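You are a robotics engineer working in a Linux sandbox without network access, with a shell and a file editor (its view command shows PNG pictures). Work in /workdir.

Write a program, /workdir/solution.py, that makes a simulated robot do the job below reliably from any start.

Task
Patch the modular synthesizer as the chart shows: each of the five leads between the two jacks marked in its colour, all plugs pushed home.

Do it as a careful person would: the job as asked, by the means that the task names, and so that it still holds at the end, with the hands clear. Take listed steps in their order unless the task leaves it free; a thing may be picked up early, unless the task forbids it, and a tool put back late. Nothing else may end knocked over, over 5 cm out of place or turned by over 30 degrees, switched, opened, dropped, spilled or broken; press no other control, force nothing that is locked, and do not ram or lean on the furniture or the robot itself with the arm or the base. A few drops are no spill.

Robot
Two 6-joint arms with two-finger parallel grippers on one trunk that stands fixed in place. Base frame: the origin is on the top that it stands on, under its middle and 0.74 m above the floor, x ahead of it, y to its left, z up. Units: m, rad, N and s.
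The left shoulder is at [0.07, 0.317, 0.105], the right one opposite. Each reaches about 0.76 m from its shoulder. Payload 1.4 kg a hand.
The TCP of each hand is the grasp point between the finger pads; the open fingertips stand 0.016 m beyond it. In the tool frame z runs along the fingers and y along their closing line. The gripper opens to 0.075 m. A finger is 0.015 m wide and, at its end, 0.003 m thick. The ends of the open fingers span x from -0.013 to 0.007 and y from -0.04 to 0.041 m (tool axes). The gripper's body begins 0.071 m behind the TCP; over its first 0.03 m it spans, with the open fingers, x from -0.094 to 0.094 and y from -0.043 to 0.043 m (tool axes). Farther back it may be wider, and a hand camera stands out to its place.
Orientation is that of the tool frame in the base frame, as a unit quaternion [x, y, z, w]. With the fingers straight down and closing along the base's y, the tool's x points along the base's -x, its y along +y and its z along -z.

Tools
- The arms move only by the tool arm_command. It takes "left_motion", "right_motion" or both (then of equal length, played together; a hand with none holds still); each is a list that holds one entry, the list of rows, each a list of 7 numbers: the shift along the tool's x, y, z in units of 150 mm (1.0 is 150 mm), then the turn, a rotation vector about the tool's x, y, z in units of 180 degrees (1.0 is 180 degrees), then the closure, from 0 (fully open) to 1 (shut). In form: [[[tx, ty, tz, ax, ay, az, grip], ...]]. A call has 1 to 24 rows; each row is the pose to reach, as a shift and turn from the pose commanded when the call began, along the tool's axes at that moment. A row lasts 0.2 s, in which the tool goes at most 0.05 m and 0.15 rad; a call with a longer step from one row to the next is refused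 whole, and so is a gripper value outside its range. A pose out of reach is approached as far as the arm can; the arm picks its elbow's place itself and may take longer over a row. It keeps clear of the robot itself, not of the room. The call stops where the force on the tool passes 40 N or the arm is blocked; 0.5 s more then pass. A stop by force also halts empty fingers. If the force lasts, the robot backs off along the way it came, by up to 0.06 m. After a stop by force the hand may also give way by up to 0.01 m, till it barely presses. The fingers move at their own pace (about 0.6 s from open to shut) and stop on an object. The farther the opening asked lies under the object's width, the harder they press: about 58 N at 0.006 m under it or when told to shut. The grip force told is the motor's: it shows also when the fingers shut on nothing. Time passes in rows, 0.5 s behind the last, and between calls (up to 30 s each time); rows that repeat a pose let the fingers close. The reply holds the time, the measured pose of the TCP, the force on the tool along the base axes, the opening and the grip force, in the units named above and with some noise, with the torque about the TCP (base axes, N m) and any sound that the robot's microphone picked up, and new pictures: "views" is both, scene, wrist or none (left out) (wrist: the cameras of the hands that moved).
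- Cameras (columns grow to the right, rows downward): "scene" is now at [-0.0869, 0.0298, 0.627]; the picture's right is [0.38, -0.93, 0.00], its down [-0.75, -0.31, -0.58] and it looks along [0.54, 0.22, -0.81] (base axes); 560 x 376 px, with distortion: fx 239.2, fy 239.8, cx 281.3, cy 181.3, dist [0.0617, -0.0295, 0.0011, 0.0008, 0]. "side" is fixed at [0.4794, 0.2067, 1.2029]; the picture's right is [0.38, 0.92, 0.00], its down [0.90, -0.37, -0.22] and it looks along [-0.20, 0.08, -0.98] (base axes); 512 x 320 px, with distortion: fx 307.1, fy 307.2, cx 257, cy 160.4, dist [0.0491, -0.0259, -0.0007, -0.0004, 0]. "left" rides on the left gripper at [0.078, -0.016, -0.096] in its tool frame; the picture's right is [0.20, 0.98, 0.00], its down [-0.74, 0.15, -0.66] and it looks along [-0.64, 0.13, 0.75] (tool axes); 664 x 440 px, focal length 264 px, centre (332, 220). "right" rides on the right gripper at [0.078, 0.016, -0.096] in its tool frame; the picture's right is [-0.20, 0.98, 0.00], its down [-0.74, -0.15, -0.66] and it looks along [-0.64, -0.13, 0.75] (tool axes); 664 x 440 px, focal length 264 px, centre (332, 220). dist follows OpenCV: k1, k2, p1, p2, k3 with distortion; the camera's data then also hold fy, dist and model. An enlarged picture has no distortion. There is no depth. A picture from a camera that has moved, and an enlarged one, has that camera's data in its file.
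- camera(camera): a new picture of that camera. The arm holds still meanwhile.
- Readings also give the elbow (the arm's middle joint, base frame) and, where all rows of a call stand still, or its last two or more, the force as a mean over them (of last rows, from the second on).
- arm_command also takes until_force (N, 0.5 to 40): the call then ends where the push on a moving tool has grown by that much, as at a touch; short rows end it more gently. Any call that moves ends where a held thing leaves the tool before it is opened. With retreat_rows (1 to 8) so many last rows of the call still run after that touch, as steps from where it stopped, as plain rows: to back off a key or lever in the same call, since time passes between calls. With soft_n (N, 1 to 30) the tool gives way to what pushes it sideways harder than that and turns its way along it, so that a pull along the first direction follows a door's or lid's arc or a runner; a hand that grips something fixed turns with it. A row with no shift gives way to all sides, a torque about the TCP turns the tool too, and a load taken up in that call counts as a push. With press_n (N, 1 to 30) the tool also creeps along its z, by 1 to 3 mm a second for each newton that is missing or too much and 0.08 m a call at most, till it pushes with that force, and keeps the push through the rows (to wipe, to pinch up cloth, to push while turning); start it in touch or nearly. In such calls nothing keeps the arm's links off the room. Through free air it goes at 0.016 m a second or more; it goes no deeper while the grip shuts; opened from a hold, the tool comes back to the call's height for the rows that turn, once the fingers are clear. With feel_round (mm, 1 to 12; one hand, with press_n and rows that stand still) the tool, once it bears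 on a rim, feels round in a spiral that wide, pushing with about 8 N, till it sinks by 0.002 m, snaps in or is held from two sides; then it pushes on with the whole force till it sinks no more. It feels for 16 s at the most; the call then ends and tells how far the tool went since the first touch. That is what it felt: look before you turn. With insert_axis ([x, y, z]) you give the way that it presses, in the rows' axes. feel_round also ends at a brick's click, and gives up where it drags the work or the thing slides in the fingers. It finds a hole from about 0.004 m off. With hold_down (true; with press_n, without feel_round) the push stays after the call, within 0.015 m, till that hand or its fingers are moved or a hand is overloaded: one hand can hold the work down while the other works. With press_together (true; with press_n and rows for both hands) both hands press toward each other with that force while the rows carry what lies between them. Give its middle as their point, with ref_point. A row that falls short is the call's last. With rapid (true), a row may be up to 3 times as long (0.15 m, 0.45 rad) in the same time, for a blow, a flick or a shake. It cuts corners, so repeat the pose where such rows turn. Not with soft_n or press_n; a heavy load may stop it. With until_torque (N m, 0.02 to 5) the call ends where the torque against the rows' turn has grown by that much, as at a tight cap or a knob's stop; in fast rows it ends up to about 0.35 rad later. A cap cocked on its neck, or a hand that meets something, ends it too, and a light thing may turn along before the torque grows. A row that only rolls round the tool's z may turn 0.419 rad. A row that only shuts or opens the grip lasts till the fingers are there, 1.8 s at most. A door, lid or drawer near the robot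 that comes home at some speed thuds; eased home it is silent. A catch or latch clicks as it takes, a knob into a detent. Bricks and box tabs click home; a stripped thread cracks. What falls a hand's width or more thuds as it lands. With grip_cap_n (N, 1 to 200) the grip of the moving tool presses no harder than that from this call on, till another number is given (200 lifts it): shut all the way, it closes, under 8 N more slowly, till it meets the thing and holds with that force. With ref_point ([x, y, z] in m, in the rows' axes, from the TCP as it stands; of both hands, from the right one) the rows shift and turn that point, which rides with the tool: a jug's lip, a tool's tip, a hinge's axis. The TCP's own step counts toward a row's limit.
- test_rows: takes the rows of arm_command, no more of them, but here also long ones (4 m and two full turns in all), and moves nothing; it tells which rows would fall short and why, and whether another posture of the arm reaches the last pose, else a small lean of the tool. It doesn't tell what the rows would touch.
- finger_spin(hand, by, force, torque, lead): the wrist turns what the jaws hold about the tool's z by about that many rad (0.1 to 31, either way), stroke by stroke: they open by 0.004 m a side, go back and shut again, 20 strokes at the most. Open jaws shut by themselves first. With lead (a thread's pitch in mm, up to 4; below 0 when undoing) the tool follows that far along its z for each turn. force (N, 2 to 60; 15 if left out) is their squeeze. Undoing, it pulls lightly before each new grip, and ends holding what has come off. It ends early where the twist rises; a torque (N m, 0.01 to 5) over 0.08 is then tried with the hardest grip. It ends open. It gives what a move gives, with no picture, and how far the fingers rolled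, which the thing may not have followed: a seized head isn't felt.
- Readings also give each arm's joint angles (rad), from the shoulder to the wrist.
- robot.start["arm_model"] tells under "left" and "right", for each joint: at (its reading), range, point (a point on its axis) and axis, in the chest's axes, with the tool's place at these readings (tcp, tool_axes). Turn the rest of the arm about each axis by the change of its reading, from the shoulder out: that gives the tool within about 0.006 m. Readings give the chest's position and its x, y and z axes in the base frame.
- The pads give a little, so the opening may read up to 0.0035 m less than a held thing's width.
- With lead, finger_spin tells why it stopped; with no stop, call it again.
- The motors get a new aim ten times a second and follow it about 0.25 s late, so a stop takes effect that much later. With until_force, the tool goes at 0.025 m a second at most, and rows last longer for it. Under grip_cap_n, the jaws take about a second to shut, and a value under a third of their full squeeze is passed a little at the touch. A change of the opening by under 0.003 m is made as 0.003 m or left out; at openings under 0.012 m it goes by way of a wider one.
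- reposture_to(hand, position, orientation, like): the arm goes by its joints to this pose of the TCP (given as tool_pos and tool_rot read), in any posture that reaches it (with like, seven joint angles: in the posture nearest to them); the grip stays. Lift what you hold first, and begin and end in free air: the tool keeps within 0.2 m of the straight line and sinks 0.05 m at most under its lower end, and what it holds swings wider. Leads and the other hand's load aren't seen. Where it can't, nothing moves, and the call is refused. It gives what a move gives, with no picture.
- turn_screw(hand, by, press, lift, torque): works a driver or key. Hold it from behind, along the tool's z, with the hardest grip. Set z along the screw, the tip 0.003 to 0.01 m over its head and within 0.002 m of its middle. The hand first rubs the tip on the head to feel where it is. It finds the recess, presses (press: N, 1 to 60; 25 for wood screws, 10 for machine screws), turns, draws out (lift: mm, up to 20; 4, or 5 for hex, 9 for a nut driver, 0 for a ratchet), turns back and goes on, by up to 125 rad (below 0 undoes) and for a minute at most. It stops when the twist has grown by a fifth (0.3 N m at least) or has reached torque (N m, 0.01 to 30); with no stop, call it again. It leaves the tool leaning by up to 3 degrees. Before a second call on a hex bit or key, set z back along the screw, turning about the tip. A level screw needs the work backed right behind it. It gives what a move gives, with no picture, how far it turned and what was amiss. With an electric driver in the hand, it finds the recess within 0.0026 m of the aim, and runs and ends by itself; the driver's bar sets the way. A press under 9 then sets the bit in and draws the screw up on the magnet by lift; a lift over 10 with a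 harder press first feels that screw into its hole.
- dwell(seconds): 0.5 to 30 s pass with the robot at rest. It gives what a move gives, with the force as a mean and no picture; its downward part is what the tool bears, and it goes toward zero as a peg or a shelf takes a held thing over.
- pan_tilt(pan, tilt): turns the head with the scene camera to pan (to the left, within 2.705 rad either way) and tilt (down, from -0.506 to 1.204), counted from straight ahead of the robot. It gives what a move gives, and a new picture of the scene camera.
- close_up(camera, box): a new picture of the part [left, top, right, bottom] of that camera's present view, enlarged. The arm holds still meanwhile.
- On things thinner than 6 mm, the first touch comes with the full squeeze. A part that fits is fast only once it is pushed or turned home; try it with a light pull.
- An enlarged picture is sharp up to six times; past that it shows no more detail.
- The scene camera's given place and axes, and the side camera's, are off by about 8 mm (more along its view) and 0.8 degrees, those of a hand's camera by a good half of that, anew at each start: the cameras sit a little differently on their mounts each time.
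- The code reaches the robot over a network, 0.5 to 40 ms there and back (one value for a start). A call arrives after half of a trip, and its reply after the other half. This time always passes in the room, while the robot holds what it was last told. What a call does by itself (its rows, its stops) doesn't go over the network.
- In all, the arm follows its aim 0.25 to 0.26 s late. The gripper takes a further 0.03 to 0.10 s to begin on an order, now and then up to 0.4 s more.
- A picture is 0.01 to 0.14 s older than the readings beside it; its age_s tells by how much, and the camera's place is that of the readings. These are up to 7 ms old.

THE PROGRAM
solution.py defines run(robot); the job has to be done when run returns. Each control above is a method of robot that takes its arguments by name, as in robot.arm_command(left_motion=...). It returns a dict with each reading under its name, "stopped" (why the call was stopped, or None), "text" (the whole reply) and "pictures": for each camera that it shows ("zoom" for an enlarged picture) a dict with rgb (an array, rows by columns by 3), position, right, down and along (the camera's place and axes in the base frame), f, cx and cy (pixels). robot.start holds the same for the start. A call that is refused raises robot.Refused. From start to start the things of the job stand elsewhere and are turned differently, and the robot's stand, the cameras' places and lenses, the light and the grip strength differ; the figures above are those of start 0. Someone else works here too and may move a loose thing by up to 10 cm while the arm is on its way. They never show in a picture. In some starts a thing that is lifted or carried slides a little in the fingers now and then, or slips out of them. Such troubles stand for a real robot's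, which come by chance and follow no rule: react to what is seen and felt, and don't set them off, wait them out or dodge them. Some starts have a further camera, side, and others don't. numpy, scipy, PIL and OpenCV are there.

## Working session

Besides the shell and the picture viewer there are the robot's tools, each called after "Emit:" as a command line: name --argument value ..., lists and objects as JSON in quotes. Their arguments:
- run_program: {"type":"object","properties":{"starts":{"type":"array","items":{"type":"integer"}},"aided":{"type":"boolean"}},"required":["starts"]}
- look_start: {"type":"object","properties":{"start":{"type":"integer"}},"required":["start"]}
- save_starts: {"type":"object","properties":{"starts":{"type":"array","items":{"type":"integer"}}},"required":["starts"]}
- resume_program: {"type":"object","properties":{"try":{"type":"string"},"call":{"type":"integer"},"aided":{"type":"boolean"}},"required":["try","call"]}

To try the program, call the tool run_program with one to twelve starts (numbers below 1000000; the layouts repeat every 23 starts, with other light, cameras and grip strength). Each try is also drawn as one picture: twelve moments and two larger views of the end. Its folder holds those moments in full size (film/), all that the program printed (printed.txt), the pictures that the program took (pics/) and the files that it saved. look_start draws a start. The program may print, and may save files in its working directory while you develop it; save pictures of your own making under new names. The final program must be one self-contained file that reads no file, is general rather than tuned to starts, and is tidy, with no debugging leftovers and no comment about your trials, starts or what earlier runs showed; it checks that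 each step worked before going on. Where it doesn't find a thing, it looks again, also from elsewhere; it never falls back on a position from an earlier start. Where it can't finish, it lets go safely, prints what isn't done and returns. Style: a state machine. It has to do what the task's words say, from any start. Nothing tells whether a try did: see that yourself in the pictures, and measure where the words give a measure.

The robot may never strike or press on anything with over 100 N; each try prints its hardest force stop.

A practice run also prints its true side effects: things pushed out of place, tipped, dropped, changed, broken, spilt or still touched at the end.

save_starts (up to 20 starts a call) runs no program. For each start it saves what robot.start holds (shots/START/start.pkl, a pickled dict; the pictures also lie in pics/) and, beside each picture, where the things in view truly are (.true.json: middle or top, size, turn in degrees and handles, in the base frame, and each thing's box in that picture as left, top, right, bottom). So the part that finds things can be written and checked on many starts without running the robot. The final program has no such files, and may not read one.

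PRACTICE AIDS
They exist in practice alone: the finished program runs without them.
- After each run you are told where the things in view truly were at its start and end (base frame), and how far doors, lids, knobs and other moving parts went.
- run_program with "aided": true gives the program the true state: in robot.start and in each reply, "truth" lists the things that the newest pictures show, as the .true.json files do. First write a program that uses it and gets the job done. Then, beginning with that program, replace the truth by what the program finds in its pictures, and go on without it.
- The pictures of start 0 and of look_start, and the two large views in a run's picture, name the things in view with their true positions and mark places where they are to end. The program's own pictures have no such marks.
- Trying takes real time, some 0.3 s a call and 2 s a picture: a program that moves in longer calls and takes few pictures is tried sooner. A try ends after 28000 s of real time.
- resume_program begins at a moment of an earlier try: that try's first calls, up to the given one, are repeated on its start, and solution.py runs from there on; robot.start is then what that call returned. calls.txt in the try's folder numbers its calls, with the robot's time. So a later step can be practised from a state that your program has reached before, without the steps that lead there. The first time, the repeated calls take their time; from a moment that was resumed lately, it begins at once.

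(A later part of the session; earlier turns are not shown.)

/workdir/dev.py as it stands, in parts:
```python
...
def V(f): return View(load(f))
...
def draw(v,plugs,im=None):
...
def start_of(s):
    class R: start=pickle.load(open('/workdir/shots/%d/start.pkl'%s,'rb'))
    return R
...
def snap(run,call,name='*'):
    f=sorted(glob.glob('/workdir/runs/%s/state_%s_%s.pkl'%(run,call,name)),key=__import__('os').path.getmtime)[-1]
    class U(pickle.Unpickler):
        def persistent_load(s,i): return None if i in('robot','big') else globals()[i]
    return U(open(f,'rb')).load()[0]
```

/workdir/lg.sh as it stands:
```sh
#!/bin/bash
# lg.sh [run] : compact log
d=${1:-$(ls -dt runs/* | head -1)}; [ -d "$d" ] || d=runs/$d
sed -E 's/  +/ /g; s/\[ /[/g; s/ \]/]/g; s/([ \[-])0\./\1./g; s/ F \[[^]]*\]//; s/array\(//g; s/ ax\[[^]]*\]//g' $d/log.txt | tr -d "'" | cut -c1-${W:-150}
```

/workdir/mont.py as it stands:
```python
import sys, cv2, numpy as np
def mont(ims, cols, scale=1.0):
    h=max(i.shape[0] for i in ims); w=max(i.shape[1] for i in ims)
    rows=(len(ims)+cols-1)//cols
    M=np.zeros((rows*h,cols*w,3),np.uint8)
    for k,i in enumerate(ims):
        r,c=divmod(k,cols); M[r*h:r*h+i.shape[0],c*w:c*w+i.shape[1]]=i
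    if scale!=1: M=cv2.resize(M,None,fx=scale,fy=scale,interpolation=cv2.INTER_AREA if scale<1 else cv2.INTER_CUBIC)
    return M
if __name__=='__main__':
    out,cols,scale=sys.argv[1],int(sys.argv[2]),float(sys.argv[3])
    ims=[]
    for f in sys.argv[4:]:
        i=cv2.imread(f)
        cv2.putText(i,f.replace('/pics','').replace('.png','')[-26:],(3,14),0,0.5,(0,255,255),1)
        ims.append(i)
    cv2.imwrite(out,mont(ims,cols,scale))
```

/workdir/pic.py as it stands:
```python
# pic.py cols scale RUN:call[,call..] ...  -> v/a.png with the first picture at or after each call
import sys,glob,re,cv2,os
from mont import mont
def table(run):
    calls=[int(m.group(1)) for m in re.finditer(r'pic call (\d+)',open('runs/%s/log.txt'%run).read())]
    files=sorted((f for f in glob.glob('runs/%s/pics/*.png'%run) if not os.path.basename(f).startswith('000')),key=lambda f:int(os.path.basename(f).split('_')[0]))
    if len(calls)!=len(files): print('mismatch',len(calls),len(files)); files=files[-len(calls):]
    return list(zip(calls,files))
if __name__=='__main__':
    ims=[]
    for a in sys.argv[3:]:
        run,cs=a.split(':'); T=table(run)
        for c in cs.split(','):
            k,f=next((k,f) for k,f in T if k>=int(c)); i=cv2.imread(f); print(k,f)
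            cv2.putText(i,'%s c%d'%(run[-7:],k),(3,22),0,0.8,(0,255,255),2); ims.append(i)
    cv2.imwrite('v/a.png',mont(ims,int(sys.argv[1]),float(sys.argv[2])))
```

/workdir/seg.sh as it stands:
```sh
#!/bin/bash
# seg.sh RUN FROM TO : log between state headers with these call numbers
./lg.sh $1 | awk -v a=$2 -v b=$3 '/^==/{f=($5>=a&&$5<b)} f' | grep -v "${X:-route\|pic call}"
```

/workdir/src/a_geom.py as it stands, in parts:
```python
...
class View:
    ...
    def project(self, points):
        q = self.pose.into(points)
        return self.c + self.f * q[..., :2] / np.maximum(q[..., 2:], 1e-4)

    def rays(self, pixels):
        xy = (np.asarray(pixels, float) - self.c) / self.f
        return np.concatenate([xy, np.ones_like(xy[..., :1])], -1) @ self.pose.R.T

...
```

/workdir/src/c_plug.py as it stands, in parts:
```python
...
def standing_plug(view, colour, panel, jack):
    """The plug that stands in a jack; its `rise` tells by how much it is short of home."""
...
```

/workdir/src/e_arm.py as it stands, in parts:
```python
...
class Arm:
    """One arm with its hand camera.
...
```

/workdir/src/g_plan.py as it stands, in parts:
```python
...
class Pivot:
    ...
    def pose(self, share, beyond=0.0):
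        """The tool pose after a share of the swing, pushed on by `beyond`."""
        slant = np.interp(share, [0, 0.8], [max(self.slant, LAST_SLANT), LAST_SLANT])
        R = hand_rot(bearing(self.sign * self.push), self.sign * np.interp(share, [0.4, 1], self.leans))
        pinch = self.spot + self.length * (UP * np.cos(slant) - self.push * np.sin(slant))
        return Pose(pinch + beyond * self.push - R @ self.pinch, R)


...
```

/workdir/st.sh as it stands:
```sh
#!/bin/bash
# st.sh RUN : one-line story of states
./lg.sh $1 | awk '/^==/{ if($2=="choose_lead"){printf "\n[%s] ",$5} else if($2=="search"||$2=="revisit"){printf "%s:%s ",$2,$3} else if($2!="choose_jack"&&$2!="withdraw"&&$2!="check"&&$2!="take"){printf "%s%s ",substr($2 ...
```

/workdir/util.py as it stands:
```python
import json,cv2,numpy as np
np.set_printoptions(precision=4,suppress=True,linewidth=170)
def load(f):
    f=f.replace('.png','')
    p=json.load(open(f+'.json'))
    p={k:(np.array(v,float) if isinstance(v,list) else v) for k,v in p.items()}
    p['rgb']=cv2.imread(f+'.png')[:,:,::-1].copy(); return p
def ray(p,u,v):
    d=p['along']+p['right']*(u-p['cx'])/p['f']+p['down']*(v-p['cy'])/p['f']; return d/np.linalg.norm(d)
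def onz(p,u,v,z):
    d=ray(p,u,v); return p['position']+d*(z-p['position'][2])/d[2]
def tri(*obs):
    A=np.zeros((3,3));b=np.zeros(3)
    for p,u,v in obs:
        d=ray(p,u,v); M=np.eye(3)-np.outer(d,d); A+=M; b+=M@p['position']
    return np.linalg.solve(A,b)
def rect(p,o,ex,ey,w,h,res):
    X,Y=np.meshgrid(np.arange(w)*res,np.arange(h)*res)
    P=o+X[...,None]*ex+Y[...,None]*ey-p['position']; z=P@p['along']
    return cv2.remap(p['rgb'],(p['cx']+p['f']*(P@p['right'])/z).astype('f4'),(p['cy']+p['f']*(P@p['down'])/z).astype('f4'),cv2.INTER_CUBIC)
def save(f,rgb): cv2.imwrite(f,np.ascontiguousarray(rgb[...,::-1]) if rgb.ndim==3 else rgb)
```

Emit:
run_program --starts '[4,9]' --aided true

```text
start 4: the program ran to its end; ended at 351 s after 331 calls; force stops 0; side effects: ms purple lead b is still touched; ms purple lead is still touched; picture: runs/032_start4/film.png
truly, at the start (base frame, m): red patch lead middle [0.388, 0.661, 0.003]; red patch plug middle [0.421, 0.54, 0.007], turned -172.0 degrees; red patch plug middle [0.381, 0.536, 0.007], turned -171.0 degrees; yellow patch lead middle [0.313, -0.246, 0.004]; yellow patch plug middle [0.24, -0.145, 0.007], turned 35.0 degrees; yellow patch plug middle [0.275, -0.127, 0.007], turned -164.0 degrees; green patch lead middle [0.233, 0.697, 0.003]; green patch plug middle [0.313, 0.6, 0.007], turned -148.0 degrees; green patch plug middle [0.278, 0.58, 0.007], turned -148.0 degrees; blue patch lead middle [0.355, -0.262, 0.004]; blue patch plug middle [0.327, -0.141, 0.007], turned -87.0 degrees; blue patch plug middle [0.369, -0.137, 0.007], turned 6.0 degrees; purple patch lead middle [0.424, -0.179, 0.003]; purple patch plug middle [0.407, -0.055, 0.007], turned 1.0 degrees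; purple patch plug middle [0.447, -0.056, 0.007], turned 0.0 degrees; modular synthesizer middle [0.239, 0.231, 0.04], turned -87.0 degrees
truly, at the end (base frame, m): red patch lead middle [0.388, 0.661, 0.003]; red patch plug middle [0.421, 0.54, 0.007], turned -172.0 degrees; red patch plug middle [0.381, 0.536, 0.007], turned -171.0 degrees; yellow patch lead middle [0.143, 0.223, 0.144]; yellow patch plug middle [0.213, 0.23, 0.074], turned -91.0 degrees; yellow patch plug middle [0.165, 0.289, 0.074], turned -162.0 degrees; green patch lead middle [0.233, 0.697, 0.003]; green patch plug middle [0.313, 0.6, 0.007], turned -148.0 degrees; green patch plug middle [0.278, 0.58, 0.007], turned -148.0 degrees; blue patch lead middle [0.252, -0.169, 0.003]; blue patch plug middle [0.302, -0.04, 0.007], turned -31.0 degrees; blue patch plug middle [0.379, -0.135, 0.007], turned -58.0 degrees; purple patch lead middle [0.216, 0.062, 0.121]; purple patch plug middle [0.29, -0.036, 0.019], turned 22.0 degrees; purple patch plug middle [0.173, 0.165, 0.085], turned -82.0 degrees; modular synthesizer middle [0.239, 0.231, 0.04], turned -87.0 degrees
seated 3 home 2 hitches 1

start 9: the program ran to its end; ended at 325 s after 333 calls; force stops 0; side effects: ms purple lead b is still touched; ms purple lead is still touched; picture: runs/032_start9/film.png
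truly, at the start (base frame, m): red patch lead middle [0.242, 0.728, 0.003]; red patch plug middle [0.285, 0.611, 0.007], turned -167.0 degrees; red patch plug middle [0.246, 0.603, 0.007], turned -167.0 degrees; yellow patch lead middle [0.3, -0.201, 0.003]; yellow patch plug middle [0.267, -0.08, 0.007], turned 8.0 degrees; yellow patch plug middle [0.307, -0.076, 0.007], turned 8.0 degrees; green patch lead middle [0.416, 0.731, 0.003]; green patch plug middle [0.379, 0.611, 0.007], turned 155.0 degrees; green patch plug middle [0.343, 0.629, 0.007], turned 156.0 degrees; blue patch lead middle [0.364, -0.245, 0.003]; blue patch plug middle [0.346, -0.122, 0.007], turned 1.0 degrees; blue patch plug middle [0.386, -0.122, 0.007], turned 1.0 degrees; purple patch lead middle [0.425, -0.289, 0.003]; purple patch plug middle [0.432, -0.164, 0.007], turned -10.0 degrees; purple patch plug middle [0.471, -0.173, 0.007], turned -11.0 degrees; modular synthesizer middle [0.236, 0.28, 0.04], turned -86.0 degrees
truly, at the end (base frame, m): red patch lead middle [0.242, 0.728, 0.003]; red patch plug middle [0.285, 0.611, 0.007], turned -167.0 degrees; red patch plug middle [0.246, 0.603, 0.007], turned -167.0 degrees; yellow patch lead middle [0.148, 0.275, 0.166]; yellow patch plug middle [0.21, 0.279, 0.074], turned -76.0 degrees; yellow patch plug middle [0.162, 0.338, 0.074], turned -124.0 degrees; green patch lead middle [0.416, 0.731, 0.003]; green patch plug middle [0.379, 0.611, 0.007], turned 155.0 degrees; green patch plug middle [0.343, 0.629, 0.007], turned 156.0 degrees; blue patch lead middle [0.364, -0.245, 0.003]; blue patch plug middle [0.346, -0.122, 0.007], turned -1.0 degrees; blue patch plug middle [0.386, -0.122, 0.007], turned 0.0 degrees; purple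 patch lead middle [0.149, 0.123, 0.096]; purple patch plug middle [0.241, 0.075, 0.008], turned -113.0 degrees; purple patch plug middle [0.17, 0.214, 0.088], turned -86.0 degrees; modular synthesizer middle [0.236, 0.28, 0.04], turned -86.0 degrees
seated 3 home 2 hitches 1
```

```bash
cd /workdir; for s in 4 9; do ./st.sh 032_start$s | cut -c1-300; ./lg.sh 032_start$s | grep "^ wall\|^ pivot\|^ held\|^ grip\|^ drift\|cpu\|HITCH" | sed -E 's/^ held [a-z]+ \[[^]]*\] dir[-0-9]+ pitch([-0-9]+) (s[.0-9]+).*/h\1\/\2/; s/^ pivot \(\[([^]]*)\]\), push, ([-0-9]+), slant, ([0-9]+).*/\nP[\1] \2 s\3/; s/^ grip \((l|r)[a-z]*, (T|F)[a-z]*, ([.0-9]*), (\[[^]]*\]).*(pin[-.0-9]*).*/\nG\1\2\3\4\5/' | tr '\n' '~' | sed 's/~~/\n/g; s/~/ /g' | uniq | cut -c1-190; done
```

```text
surv 
[4] search:yellow appr clos turn25 turn54 carr take61 alig ente regr regr regr regr regr regr <<too many tries to press the >> reco lift 
[110] insp 
[117] revisit:yellow regr regr pres lift 
[150] search:yellow appr clos turn189 turn208 carr take219 alig ente regr pres lift 
[251] search:purple appr clos turn268 turn298 carr take313 alig ente regr 
 GlT.051[10.0, 10.0]pin0.0
GlT.051[10.0, 10.0]pin0.0 h97/s0.96
P[.26 , .059, .034] 92 s67 h97/s0.29 h129/s0.45 h97/s0.12 h141/s0.43  wall 19.5 slant 67 h11/s0.95 h11/s0.94 h9/s0.95 h11/s0.87  cpu 8 h11/s0.88 HITCH too many tries to press the plug home  
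GlT.051[10.0, 10.0]pin-3.1
GlT.051[10.0, 10.0]pin-3.1 h-78/s0.88
P[.153, .1 , .035] 6 s68 h-78/s0.77  wall -6.3 slant 68 h0/s0.67 h0/s0.80 h0/s0.96
GlT.051[10.0, 10.0]pin-3.5
GlT.051[10.0, 10.0]pin-3.5 h87/s0.82
P[.27 , .058, .032] 96 s57 h87/s0.65 h103/s0.54 h103/s0.40 h103/s0.49  wall 20.3 slant 73 h2/s0.87 h6/s0.95  cpu 7 h6/s0.78 
surv 
[4] search:yellow appr clos turn23 turn48 carr take54 alig ente regr pres lift 
[81] search:yellow appr clos turn97 turn121 carr take131 alig back take140 alig ente regr pres lift 
[174] search:purple appr clos <<row 2 (right hand): the held>> reco lift 
[189] insp 
[205] search:purple appr clos lay_218 appr clos turn271 turn299 carr take315 alig ente regr 
 GlT.051[10.0, 10.0]pin0.0
GlT.051[10.0, 10.0]pin0.0 h90/s0.93
P[.264, .115, .032] 93 s60 h90/s0.88 h90/s0.84  wall -.4 slant 60 h19/s0.74 h17/s0.99 h6/s0.96 h6/s0.91 h7/s0.90
GlT.051[10.0, 10.0]pin-1.2
GlT.051[10.0, 10.0]pin-1.2 h-53/s0.81
P[.318, .117, .031] 65 s53 h-53/s0.88 h-51/s0.89  wall 3.0 slant 51 h-6/s0.93 h-1/s0.94 h-1/s0.93 h-8/s0.54 h-1/s0.88
GrF.051[10.0, 10.0]pin0.0
GrF.051[10.0, 10.0]pin0.0 HITCH row 2 (right hand): the held thing left the tool; the commanded pose is now the measured one
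GrF.051[10.0, 10.0]pin0.0
GlT.051[10.0, 10.0]pin-1.2
GlT.051[10.0, 10.0]pin-1.2 h83/s0.76
P[.257, .11 , .031] 93 s53 h83/s0.55 h83/s0.64  wall 4.7 slant 53 h18/s0.82 h4/s0.85 h6/s0.81  cpu 5 h6/s0.91 
```

```bash
cd /workdir && f(){ X="route\|pic call\| T t\|stance\|^==" W=130 ./seg.sh $1 $2 $3 | sed -E 's/^ l t[0-9.]+ //; s/held [a-z]+ \[[^]]*\] dir[-0-9]+//; s/ z \[[^]]*\] f[-0-9]+//' | head -$4; }; for a in "4 25 43" "6 47 61" "6 594 617" "1 146 162"; do set -- $a; f 030_start$1 $2 $3 14 | grep -o "err \[[^]]*\]\|pitch[-0-9]*" | sed 's/err //' | tr '\n' ' '; echo; done; f 032_start4 25 54 22 | grep -o "p \[[^]]*\] err \[[^]]*\]\|pitch[-0-9]*" | sed 's/err //' | tr '\n' ' '; echo; X="route\|pic call\| T t" W=130 ./seg.sh 032_start4 70 90 | sed -E 's/^ l t[0-9.]+ //' | head -24;  X="route\|pic call\| T t" W=130 ./seg.sh 032_start9 174 189 | sed -E 's/^ r t[0-9.]+ //' | grep -v "^==\|loose" | head -16
```

```text
[-.7 .2 -2.8] [.8 -.4 -1.2] [.1 -1. -.9] [.4 -1.2 -.6] [-. -3.4 -.] [.3 -7.3 -1.] [.5 -11.1 2.7] [1.3 -15.9 2.7] [1.7 -15.7 3.2] [-.1 .3 -.9] pitch57 
[-2.1 1.5 -1.7] [-.2 -.9 -1.] [-2.5 -.4 -3.2] [-.3 -6.2 .6] [1.9 -12.3 .5] [2.4 -16.9 -2.3] [2.5 -16.9 -2.3] [-2.3 -.2 -1.4] pitch58 
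[-.5 -1.1 -1.6] [-.2 .2 -.7] [-1.9 3. -1.4] [-.5 6.9 1.7] [.7 12.1 1.6] [1.7 16.1 .] [1.8 16.3 -.3] [-3. -.2 -2.4] pitch53 
[-.2 -2.2 -.7] [.1 -3.3 -1.8] [-1.5 -2.7 -3.8] [-.4 -5.7 .4] [-.2 -9.3 .2] [.2 -13.7 -2.2] [.3 -13.7 -2.2] [-1.8 .2 -.6] pitch44 
p [.266 -.001 .053] [-.3 -. -2.7] p [.266 .024 .055] [.9 -.8 -1.] pitch97 p [.265 .033 .055] [-. -.5 -.7] pitch129 p [.265 .039 .056] [.4 -3.1 .4] pitch97 p [.264 .042 .06] [.7 -9.7 3.6] pitch141 p [.264 .045 .07] [.3 -8.9 .2] p [.264 .051 .08] [.4 -10.8 2.6] p [.265 .06 .086] [2.1 -10.8 2.2] p [.265 .07 .086] [2. -4.3 -.] p [.265 .069 .086] [2.3 -4.6 -.5] pitch11 p [.266 .07 .086] [3.2 -7.7 -.3] pitch11 p [.265 .072 .087] [3. -9.4 -.2] pitch9 p [.265 .072 .086] [2.9 -9.3 -.3] 
== enter yellow call 71 t81
p [.208 .246 .114] z [-.04 -.25 -.97] f98 err [1.3 -.8 .] o .0122 57.7
 tip [1.4 -1.6 -10.] tilt [.6 -.3] k0.0
p [.207 .247 .107] z [-.04 -.25 -.97] f98 err [10.4 -3.1 6.1] o .0122 58.3
p [.208 .246 .107] z [-.04 -.25 -.97] f98 err [2.9 -1. -.9] o .0122 57.4
 panel [.2035 .2363 .0732] [-2.4 3.8 5.8] 7
 tip [.6 -2. -17.2] tilt [.4 .] k0.0
== check yellow call 75 t86
p [.206 .247 .108] z [-.04 -.25 -.97] f99 err [1. -.2 .2] o .0262 .1
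 panel [.2035 .2363 .0728] [-2.4 3.8 5.9] 8
 standing (2, 1) rise .0165 s0.51
== regrip yellow call 77 t87
p [.207 .247 .123] z [-.05 -.18 -.98] f99 err [-.2 -.8 -.5] o .0262 .0
p [.208 .248 .123] z [-.05 -.18 -.98] f99 err [-.9 -.6 -.7] o .0262 .0
p [.208 .25 .124] z [-.05 -.17 -.98] f99 err [-1. 1.2 -.3] o .0011 57.7
== check yellow call 81 t91
p [.208 .25 .124] z [-.05 -.17 -.98] f99 err [-1. 1.2 -.3] o .0261 .1
 panel [.2024 .2358 .0733] [-2.3 3.6 6.] 9
 standing (2, 1) rise .0168 s0.51
== regrip yellow call 83 t92
p [.207 .246 .124] z [-.05 -.12 -.99] f99 err [-1. .5 -.8] o .0261 .2
p [.209 .246 .124] z [-.05 -.12 -.99] f100 err [.5 -.1 -1.1] o .0261 .0
p [.208 .246 .124] z [-.05 -.11 -.99] f100 err [. -.5 -.9] o .0046 57.9
== check yellow call 87 t95
 grip (right, False, .051, [10.0, 10.0], purple [.4648 -.1742 .0077] dir85 pitch29 s0.89, [.14, -.01, -.99]), 85, pin0.0)
 grip (right, False, .051, [10.0, 10.0], purple [.4677 -.1739 .0072] dir80 pitch101 s1.00, [.16, .11, -.98]), 81, pin0.0)
p [.464 -.178 .042] z [.17 .11 -.98] f81 err [1.5 -.1 2.4] o .0326 .1
p [.464 -.179 .042] z [.17 .11 -.98] f81 err [.5 -.5 2.5] o .0326 .0
p [.463 -.178 .039] z [.16 .12 -.98] f81 err [.3 -. 1.7] o .0326 .0
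p [.467 -.177 .018] z [.16 .12 -.98] f81 err [.5 -1.6 6.3] o .0326 .4
p [.467 -.177 .018] z [.16 .12 -.98] f81 err [.7 -1.2 4.1] o .0326 .4
p [.467 -.176 .018] z [.16 .12 -.98] f81 err [. -.3 3.8] o .0125 59.4
HITCH row 2 (right hand): the held thing left the tool; the commanded pose is now the measured one
p [.456 -.183 .079] z [.16 .11 -.98] f81 err [-.1 .4 -.1] o .033 .2
```

```bash
cd /workdir && grep "pic call \(7[4-9]\|8[0-3]\) " runs/032_start4/log.txt | cut -c1-120; grep "pic call 16\(45\|51\) " runs/030_start10/log.txt | cut -c1-120; cat > t28.py <<'E'
exec(open('dev.py').read())
from pic import table
ims=[]
for run,call in (('032_start4',77),('030_start10',1645),('030_start10',1651)):
    j=snap(run,call,'regrip'); k,f=[(k,f) for k,f in table(run) if k<=call][-1]; v=V(f)
    p=standing_plug(v,j.colour,j.panel,j.jack); print(k,p.rise,p.score)
    u=v.project(p.middle).astype(int); im=draw(v,[p]); ims.append(cv2.resize(im[max(u[1]-70,0):u[1]+70,u[0]-80:u[0]+80],(480,420),interpolation=cv2.INTER_CUBIC))
save('v/a.png',np.hstack(ims))
E
python3 t28.py
```

```text
      pic call 75 camera left ('y', [0.213, 0.229, 0.089], 1) ('y', [0.359, 0.01, 0.008], 81)
      pic call 77 camera left ('y', [0.213, 0.229, 0.089], 1) ('y', [0.359, 0.01, 0.008], 81)
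      pic call 83 camera left ('y', [0.213, 0.229, 0.089], 1) ('y', [0.358, 0.01, 0.008], 82)
      pic call 1645 camera left ('y', [0.204, 0.232, 0.074], 0) ('y', [0.157, 0.29, 0.091], 1)
      pic call 1651 camera left ('y', [0.205, 0.232, 0.074], 1) ('y', [0.156, 0.291, 0.091], 1)
77 0.016528350934329167 0.5098039215686274
1645 0.01909241439893363 0.8380952380952381
1651 0.016490469705565038 0.5929203539823009
```

View /workdir/v/a.png

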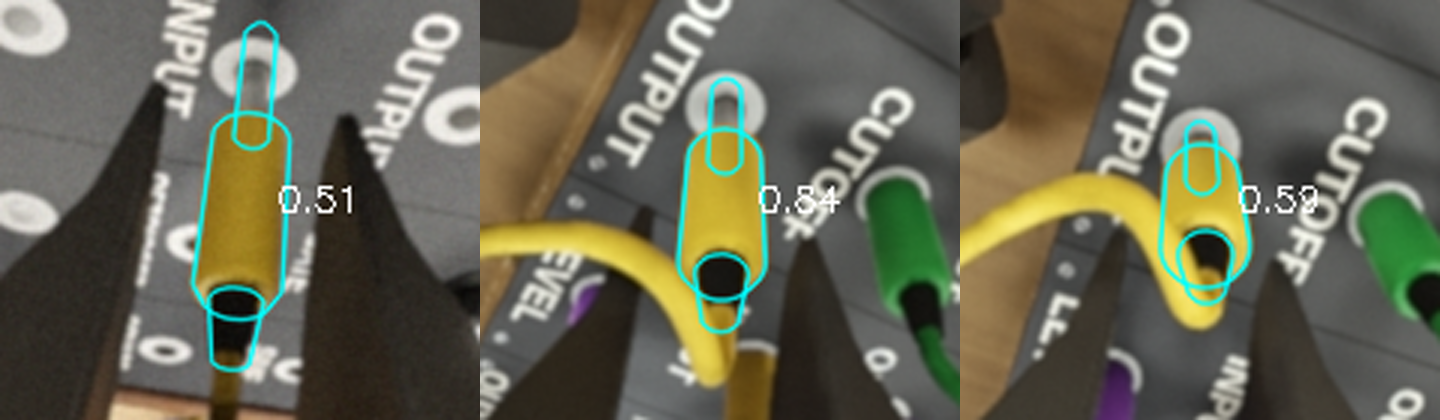

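```bash
cd /workdir && grep "held" runs/032_start4/log.txt | sed -n '9,10p' | cut -c1-130; cat > t29.py <<'E'
exec(open('dev.py').read())
out={}; ims=[]
for side in ('left','right'):
  rows=[]
  for s in range(40):
    R=start_of(s); a=Arm(R,side); v=a.lens; v.pose=a.mount
    g=cv2.GaussianBlur(v.rgb.astype(np.float32).max(axis=2),(0,0),0.6); tips=[]
    for k in (-1,1):
        u=v.project([0.005,k*0.039,0.016]); root=v.project([0.0,k*0.043,-0.012]); 
        x0,y0=int(u[0])-30,int(u[1])-25; w=g[y0:y0+75,x0:x0+60]; r=(root-[x0,y0]).astype(int)
        thr=np.sqrt(np.percentile(w,10)*np.percentile(w,75)); lab,_=ndimage.label(w<thr); m=lab==lab[min(r[1],74),np.clip(r[0],0,59)]
        ys,xs=np.nonzero(m); top=ys.min(); tips.append([xs[ys<=top+1].mean()+x0,top+y0])
        if s<10 and side=='left':
            im=cv2.resize(v.rgb[y0:y0+75,x0:x0+60],None,fx=2,fy=2); cv2.circle(im,(int(2*(tips[-1][0]-x0)),int(2*top)),3,(255,0,0)); cv2.circle(im,(60,50),3,(0,255,255)); ims.append(im)
    d=v.rays(np.array(tips)); t=np.linalg.lstsq(np.c_[-d[0],d[1]],[0,0.078,0],rcond=None)[0]; mid=v.pose.p+(d[0]*t[0]+d[1]*t[1])/2
    rows.append(mid*1e3)
  rows=np.array(rows); print(side,'median',np.median(rows,0).round(1),'mad',(1.48*np.median(abs(rows-np.median(rows,0)),0)).round(1)); print({s:tuple((rows[s]-np.median(rows,0)).round().astype(int).tolist()) for s in range(12)})
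save('v/a.png',np.vstack([np.hstack(ims[:10]),np.hstack(ims[10:])]))
E
python3 t29.py
```

```text
      held yellow [-0.0083 -0.0032  0.0053] ax[0.2  0.01 0.98] dir3 pitch11 s0.87 tip [ 0.0011 -0.0026  0.0519]
      held yellow [-0.0088 -0.0031  0.0059] ax[0.21 0.02 0.98] dir4 pitch11 s0.88 tip [ 0.001  -0.0023  0.0524]
left median [11.7 -1.3  9.4] mad [7.5 3.1 6.8]
{0: (-5, 2, 8), 1: (0, 1, -1), 2: (-3, 4, 4), 3: (0, 1, 1), 4: (1, -2, -4), 5: (5, -4, -2), 6: (-4, -5, 0), 7: (-9, 1, 12), 8: (-1, -2, 6), 9: (9, -9, -6), 10: (-4, 0, 10), 11: (12, -4, -11)}
right median [ 7.1  0.8 14.8] mad [3.4 3.1 5.2]
{0: (3, 1, 2), 1: (0, -5, -6), 2: (0, 3, -4), 3: (1, 1, -1), 4: (-3, 0, 1), 5: (0, -1, 3), 6: (-3, -1, 2), 7: (6, 3, -4), 8: (4, 1, -6), 9: (5, -1, -3), 10: (-5, -3, 5), 11: (0, -6, -4)}
```

View /workdir/v/a.png

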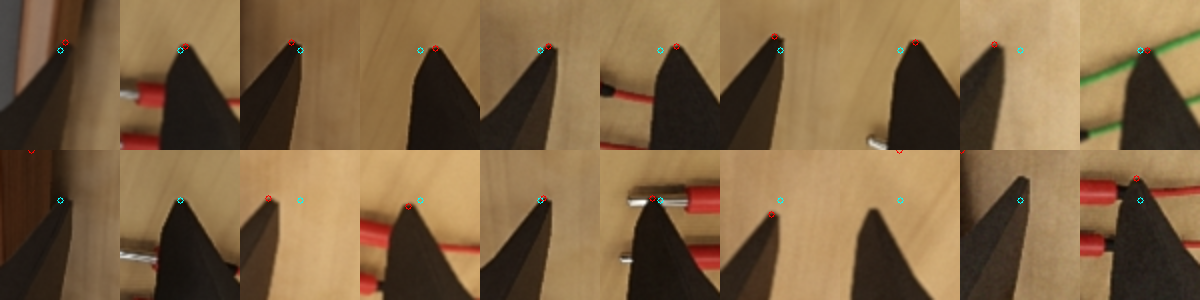

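```bash
cd /workdir && ls && wc -l src/*.py
```

```text
__pycache__
build.sh
dbg.py
dev.py
ed.py
exp
kin.py
lg.sh
lib0.py
mont.py
pic.py
pics
piv.py
prs.py
res.sh
runs
seg.sh
shots
solution.py
src
src_021
src_027
src_030
src_old
st.sh
start0
t1.py
t10.py
t11.py
t12.py
t13.py
t14.py
t15.py
t16.py
t17.py
t18.py
t19.py
t2.py
t20.py
t21.py
t22.py
t23.py
t24.py
t25.py
t26.py
t27.py
t28.py
t29.py
t3.py
t4.py
t5.py
t6.py
t7.py
t8.py
t9.py
tl.sh
util.py
v
   126 src/a_geom.py
   122 src/b_panel.py
   385 src/c_plug.py
    41 src/d_chart.py
   238 src/e_arm.py
   212 src/f_room.py
   304 src/g_plan.py
   688 src/h_job.py
  2116 total
```

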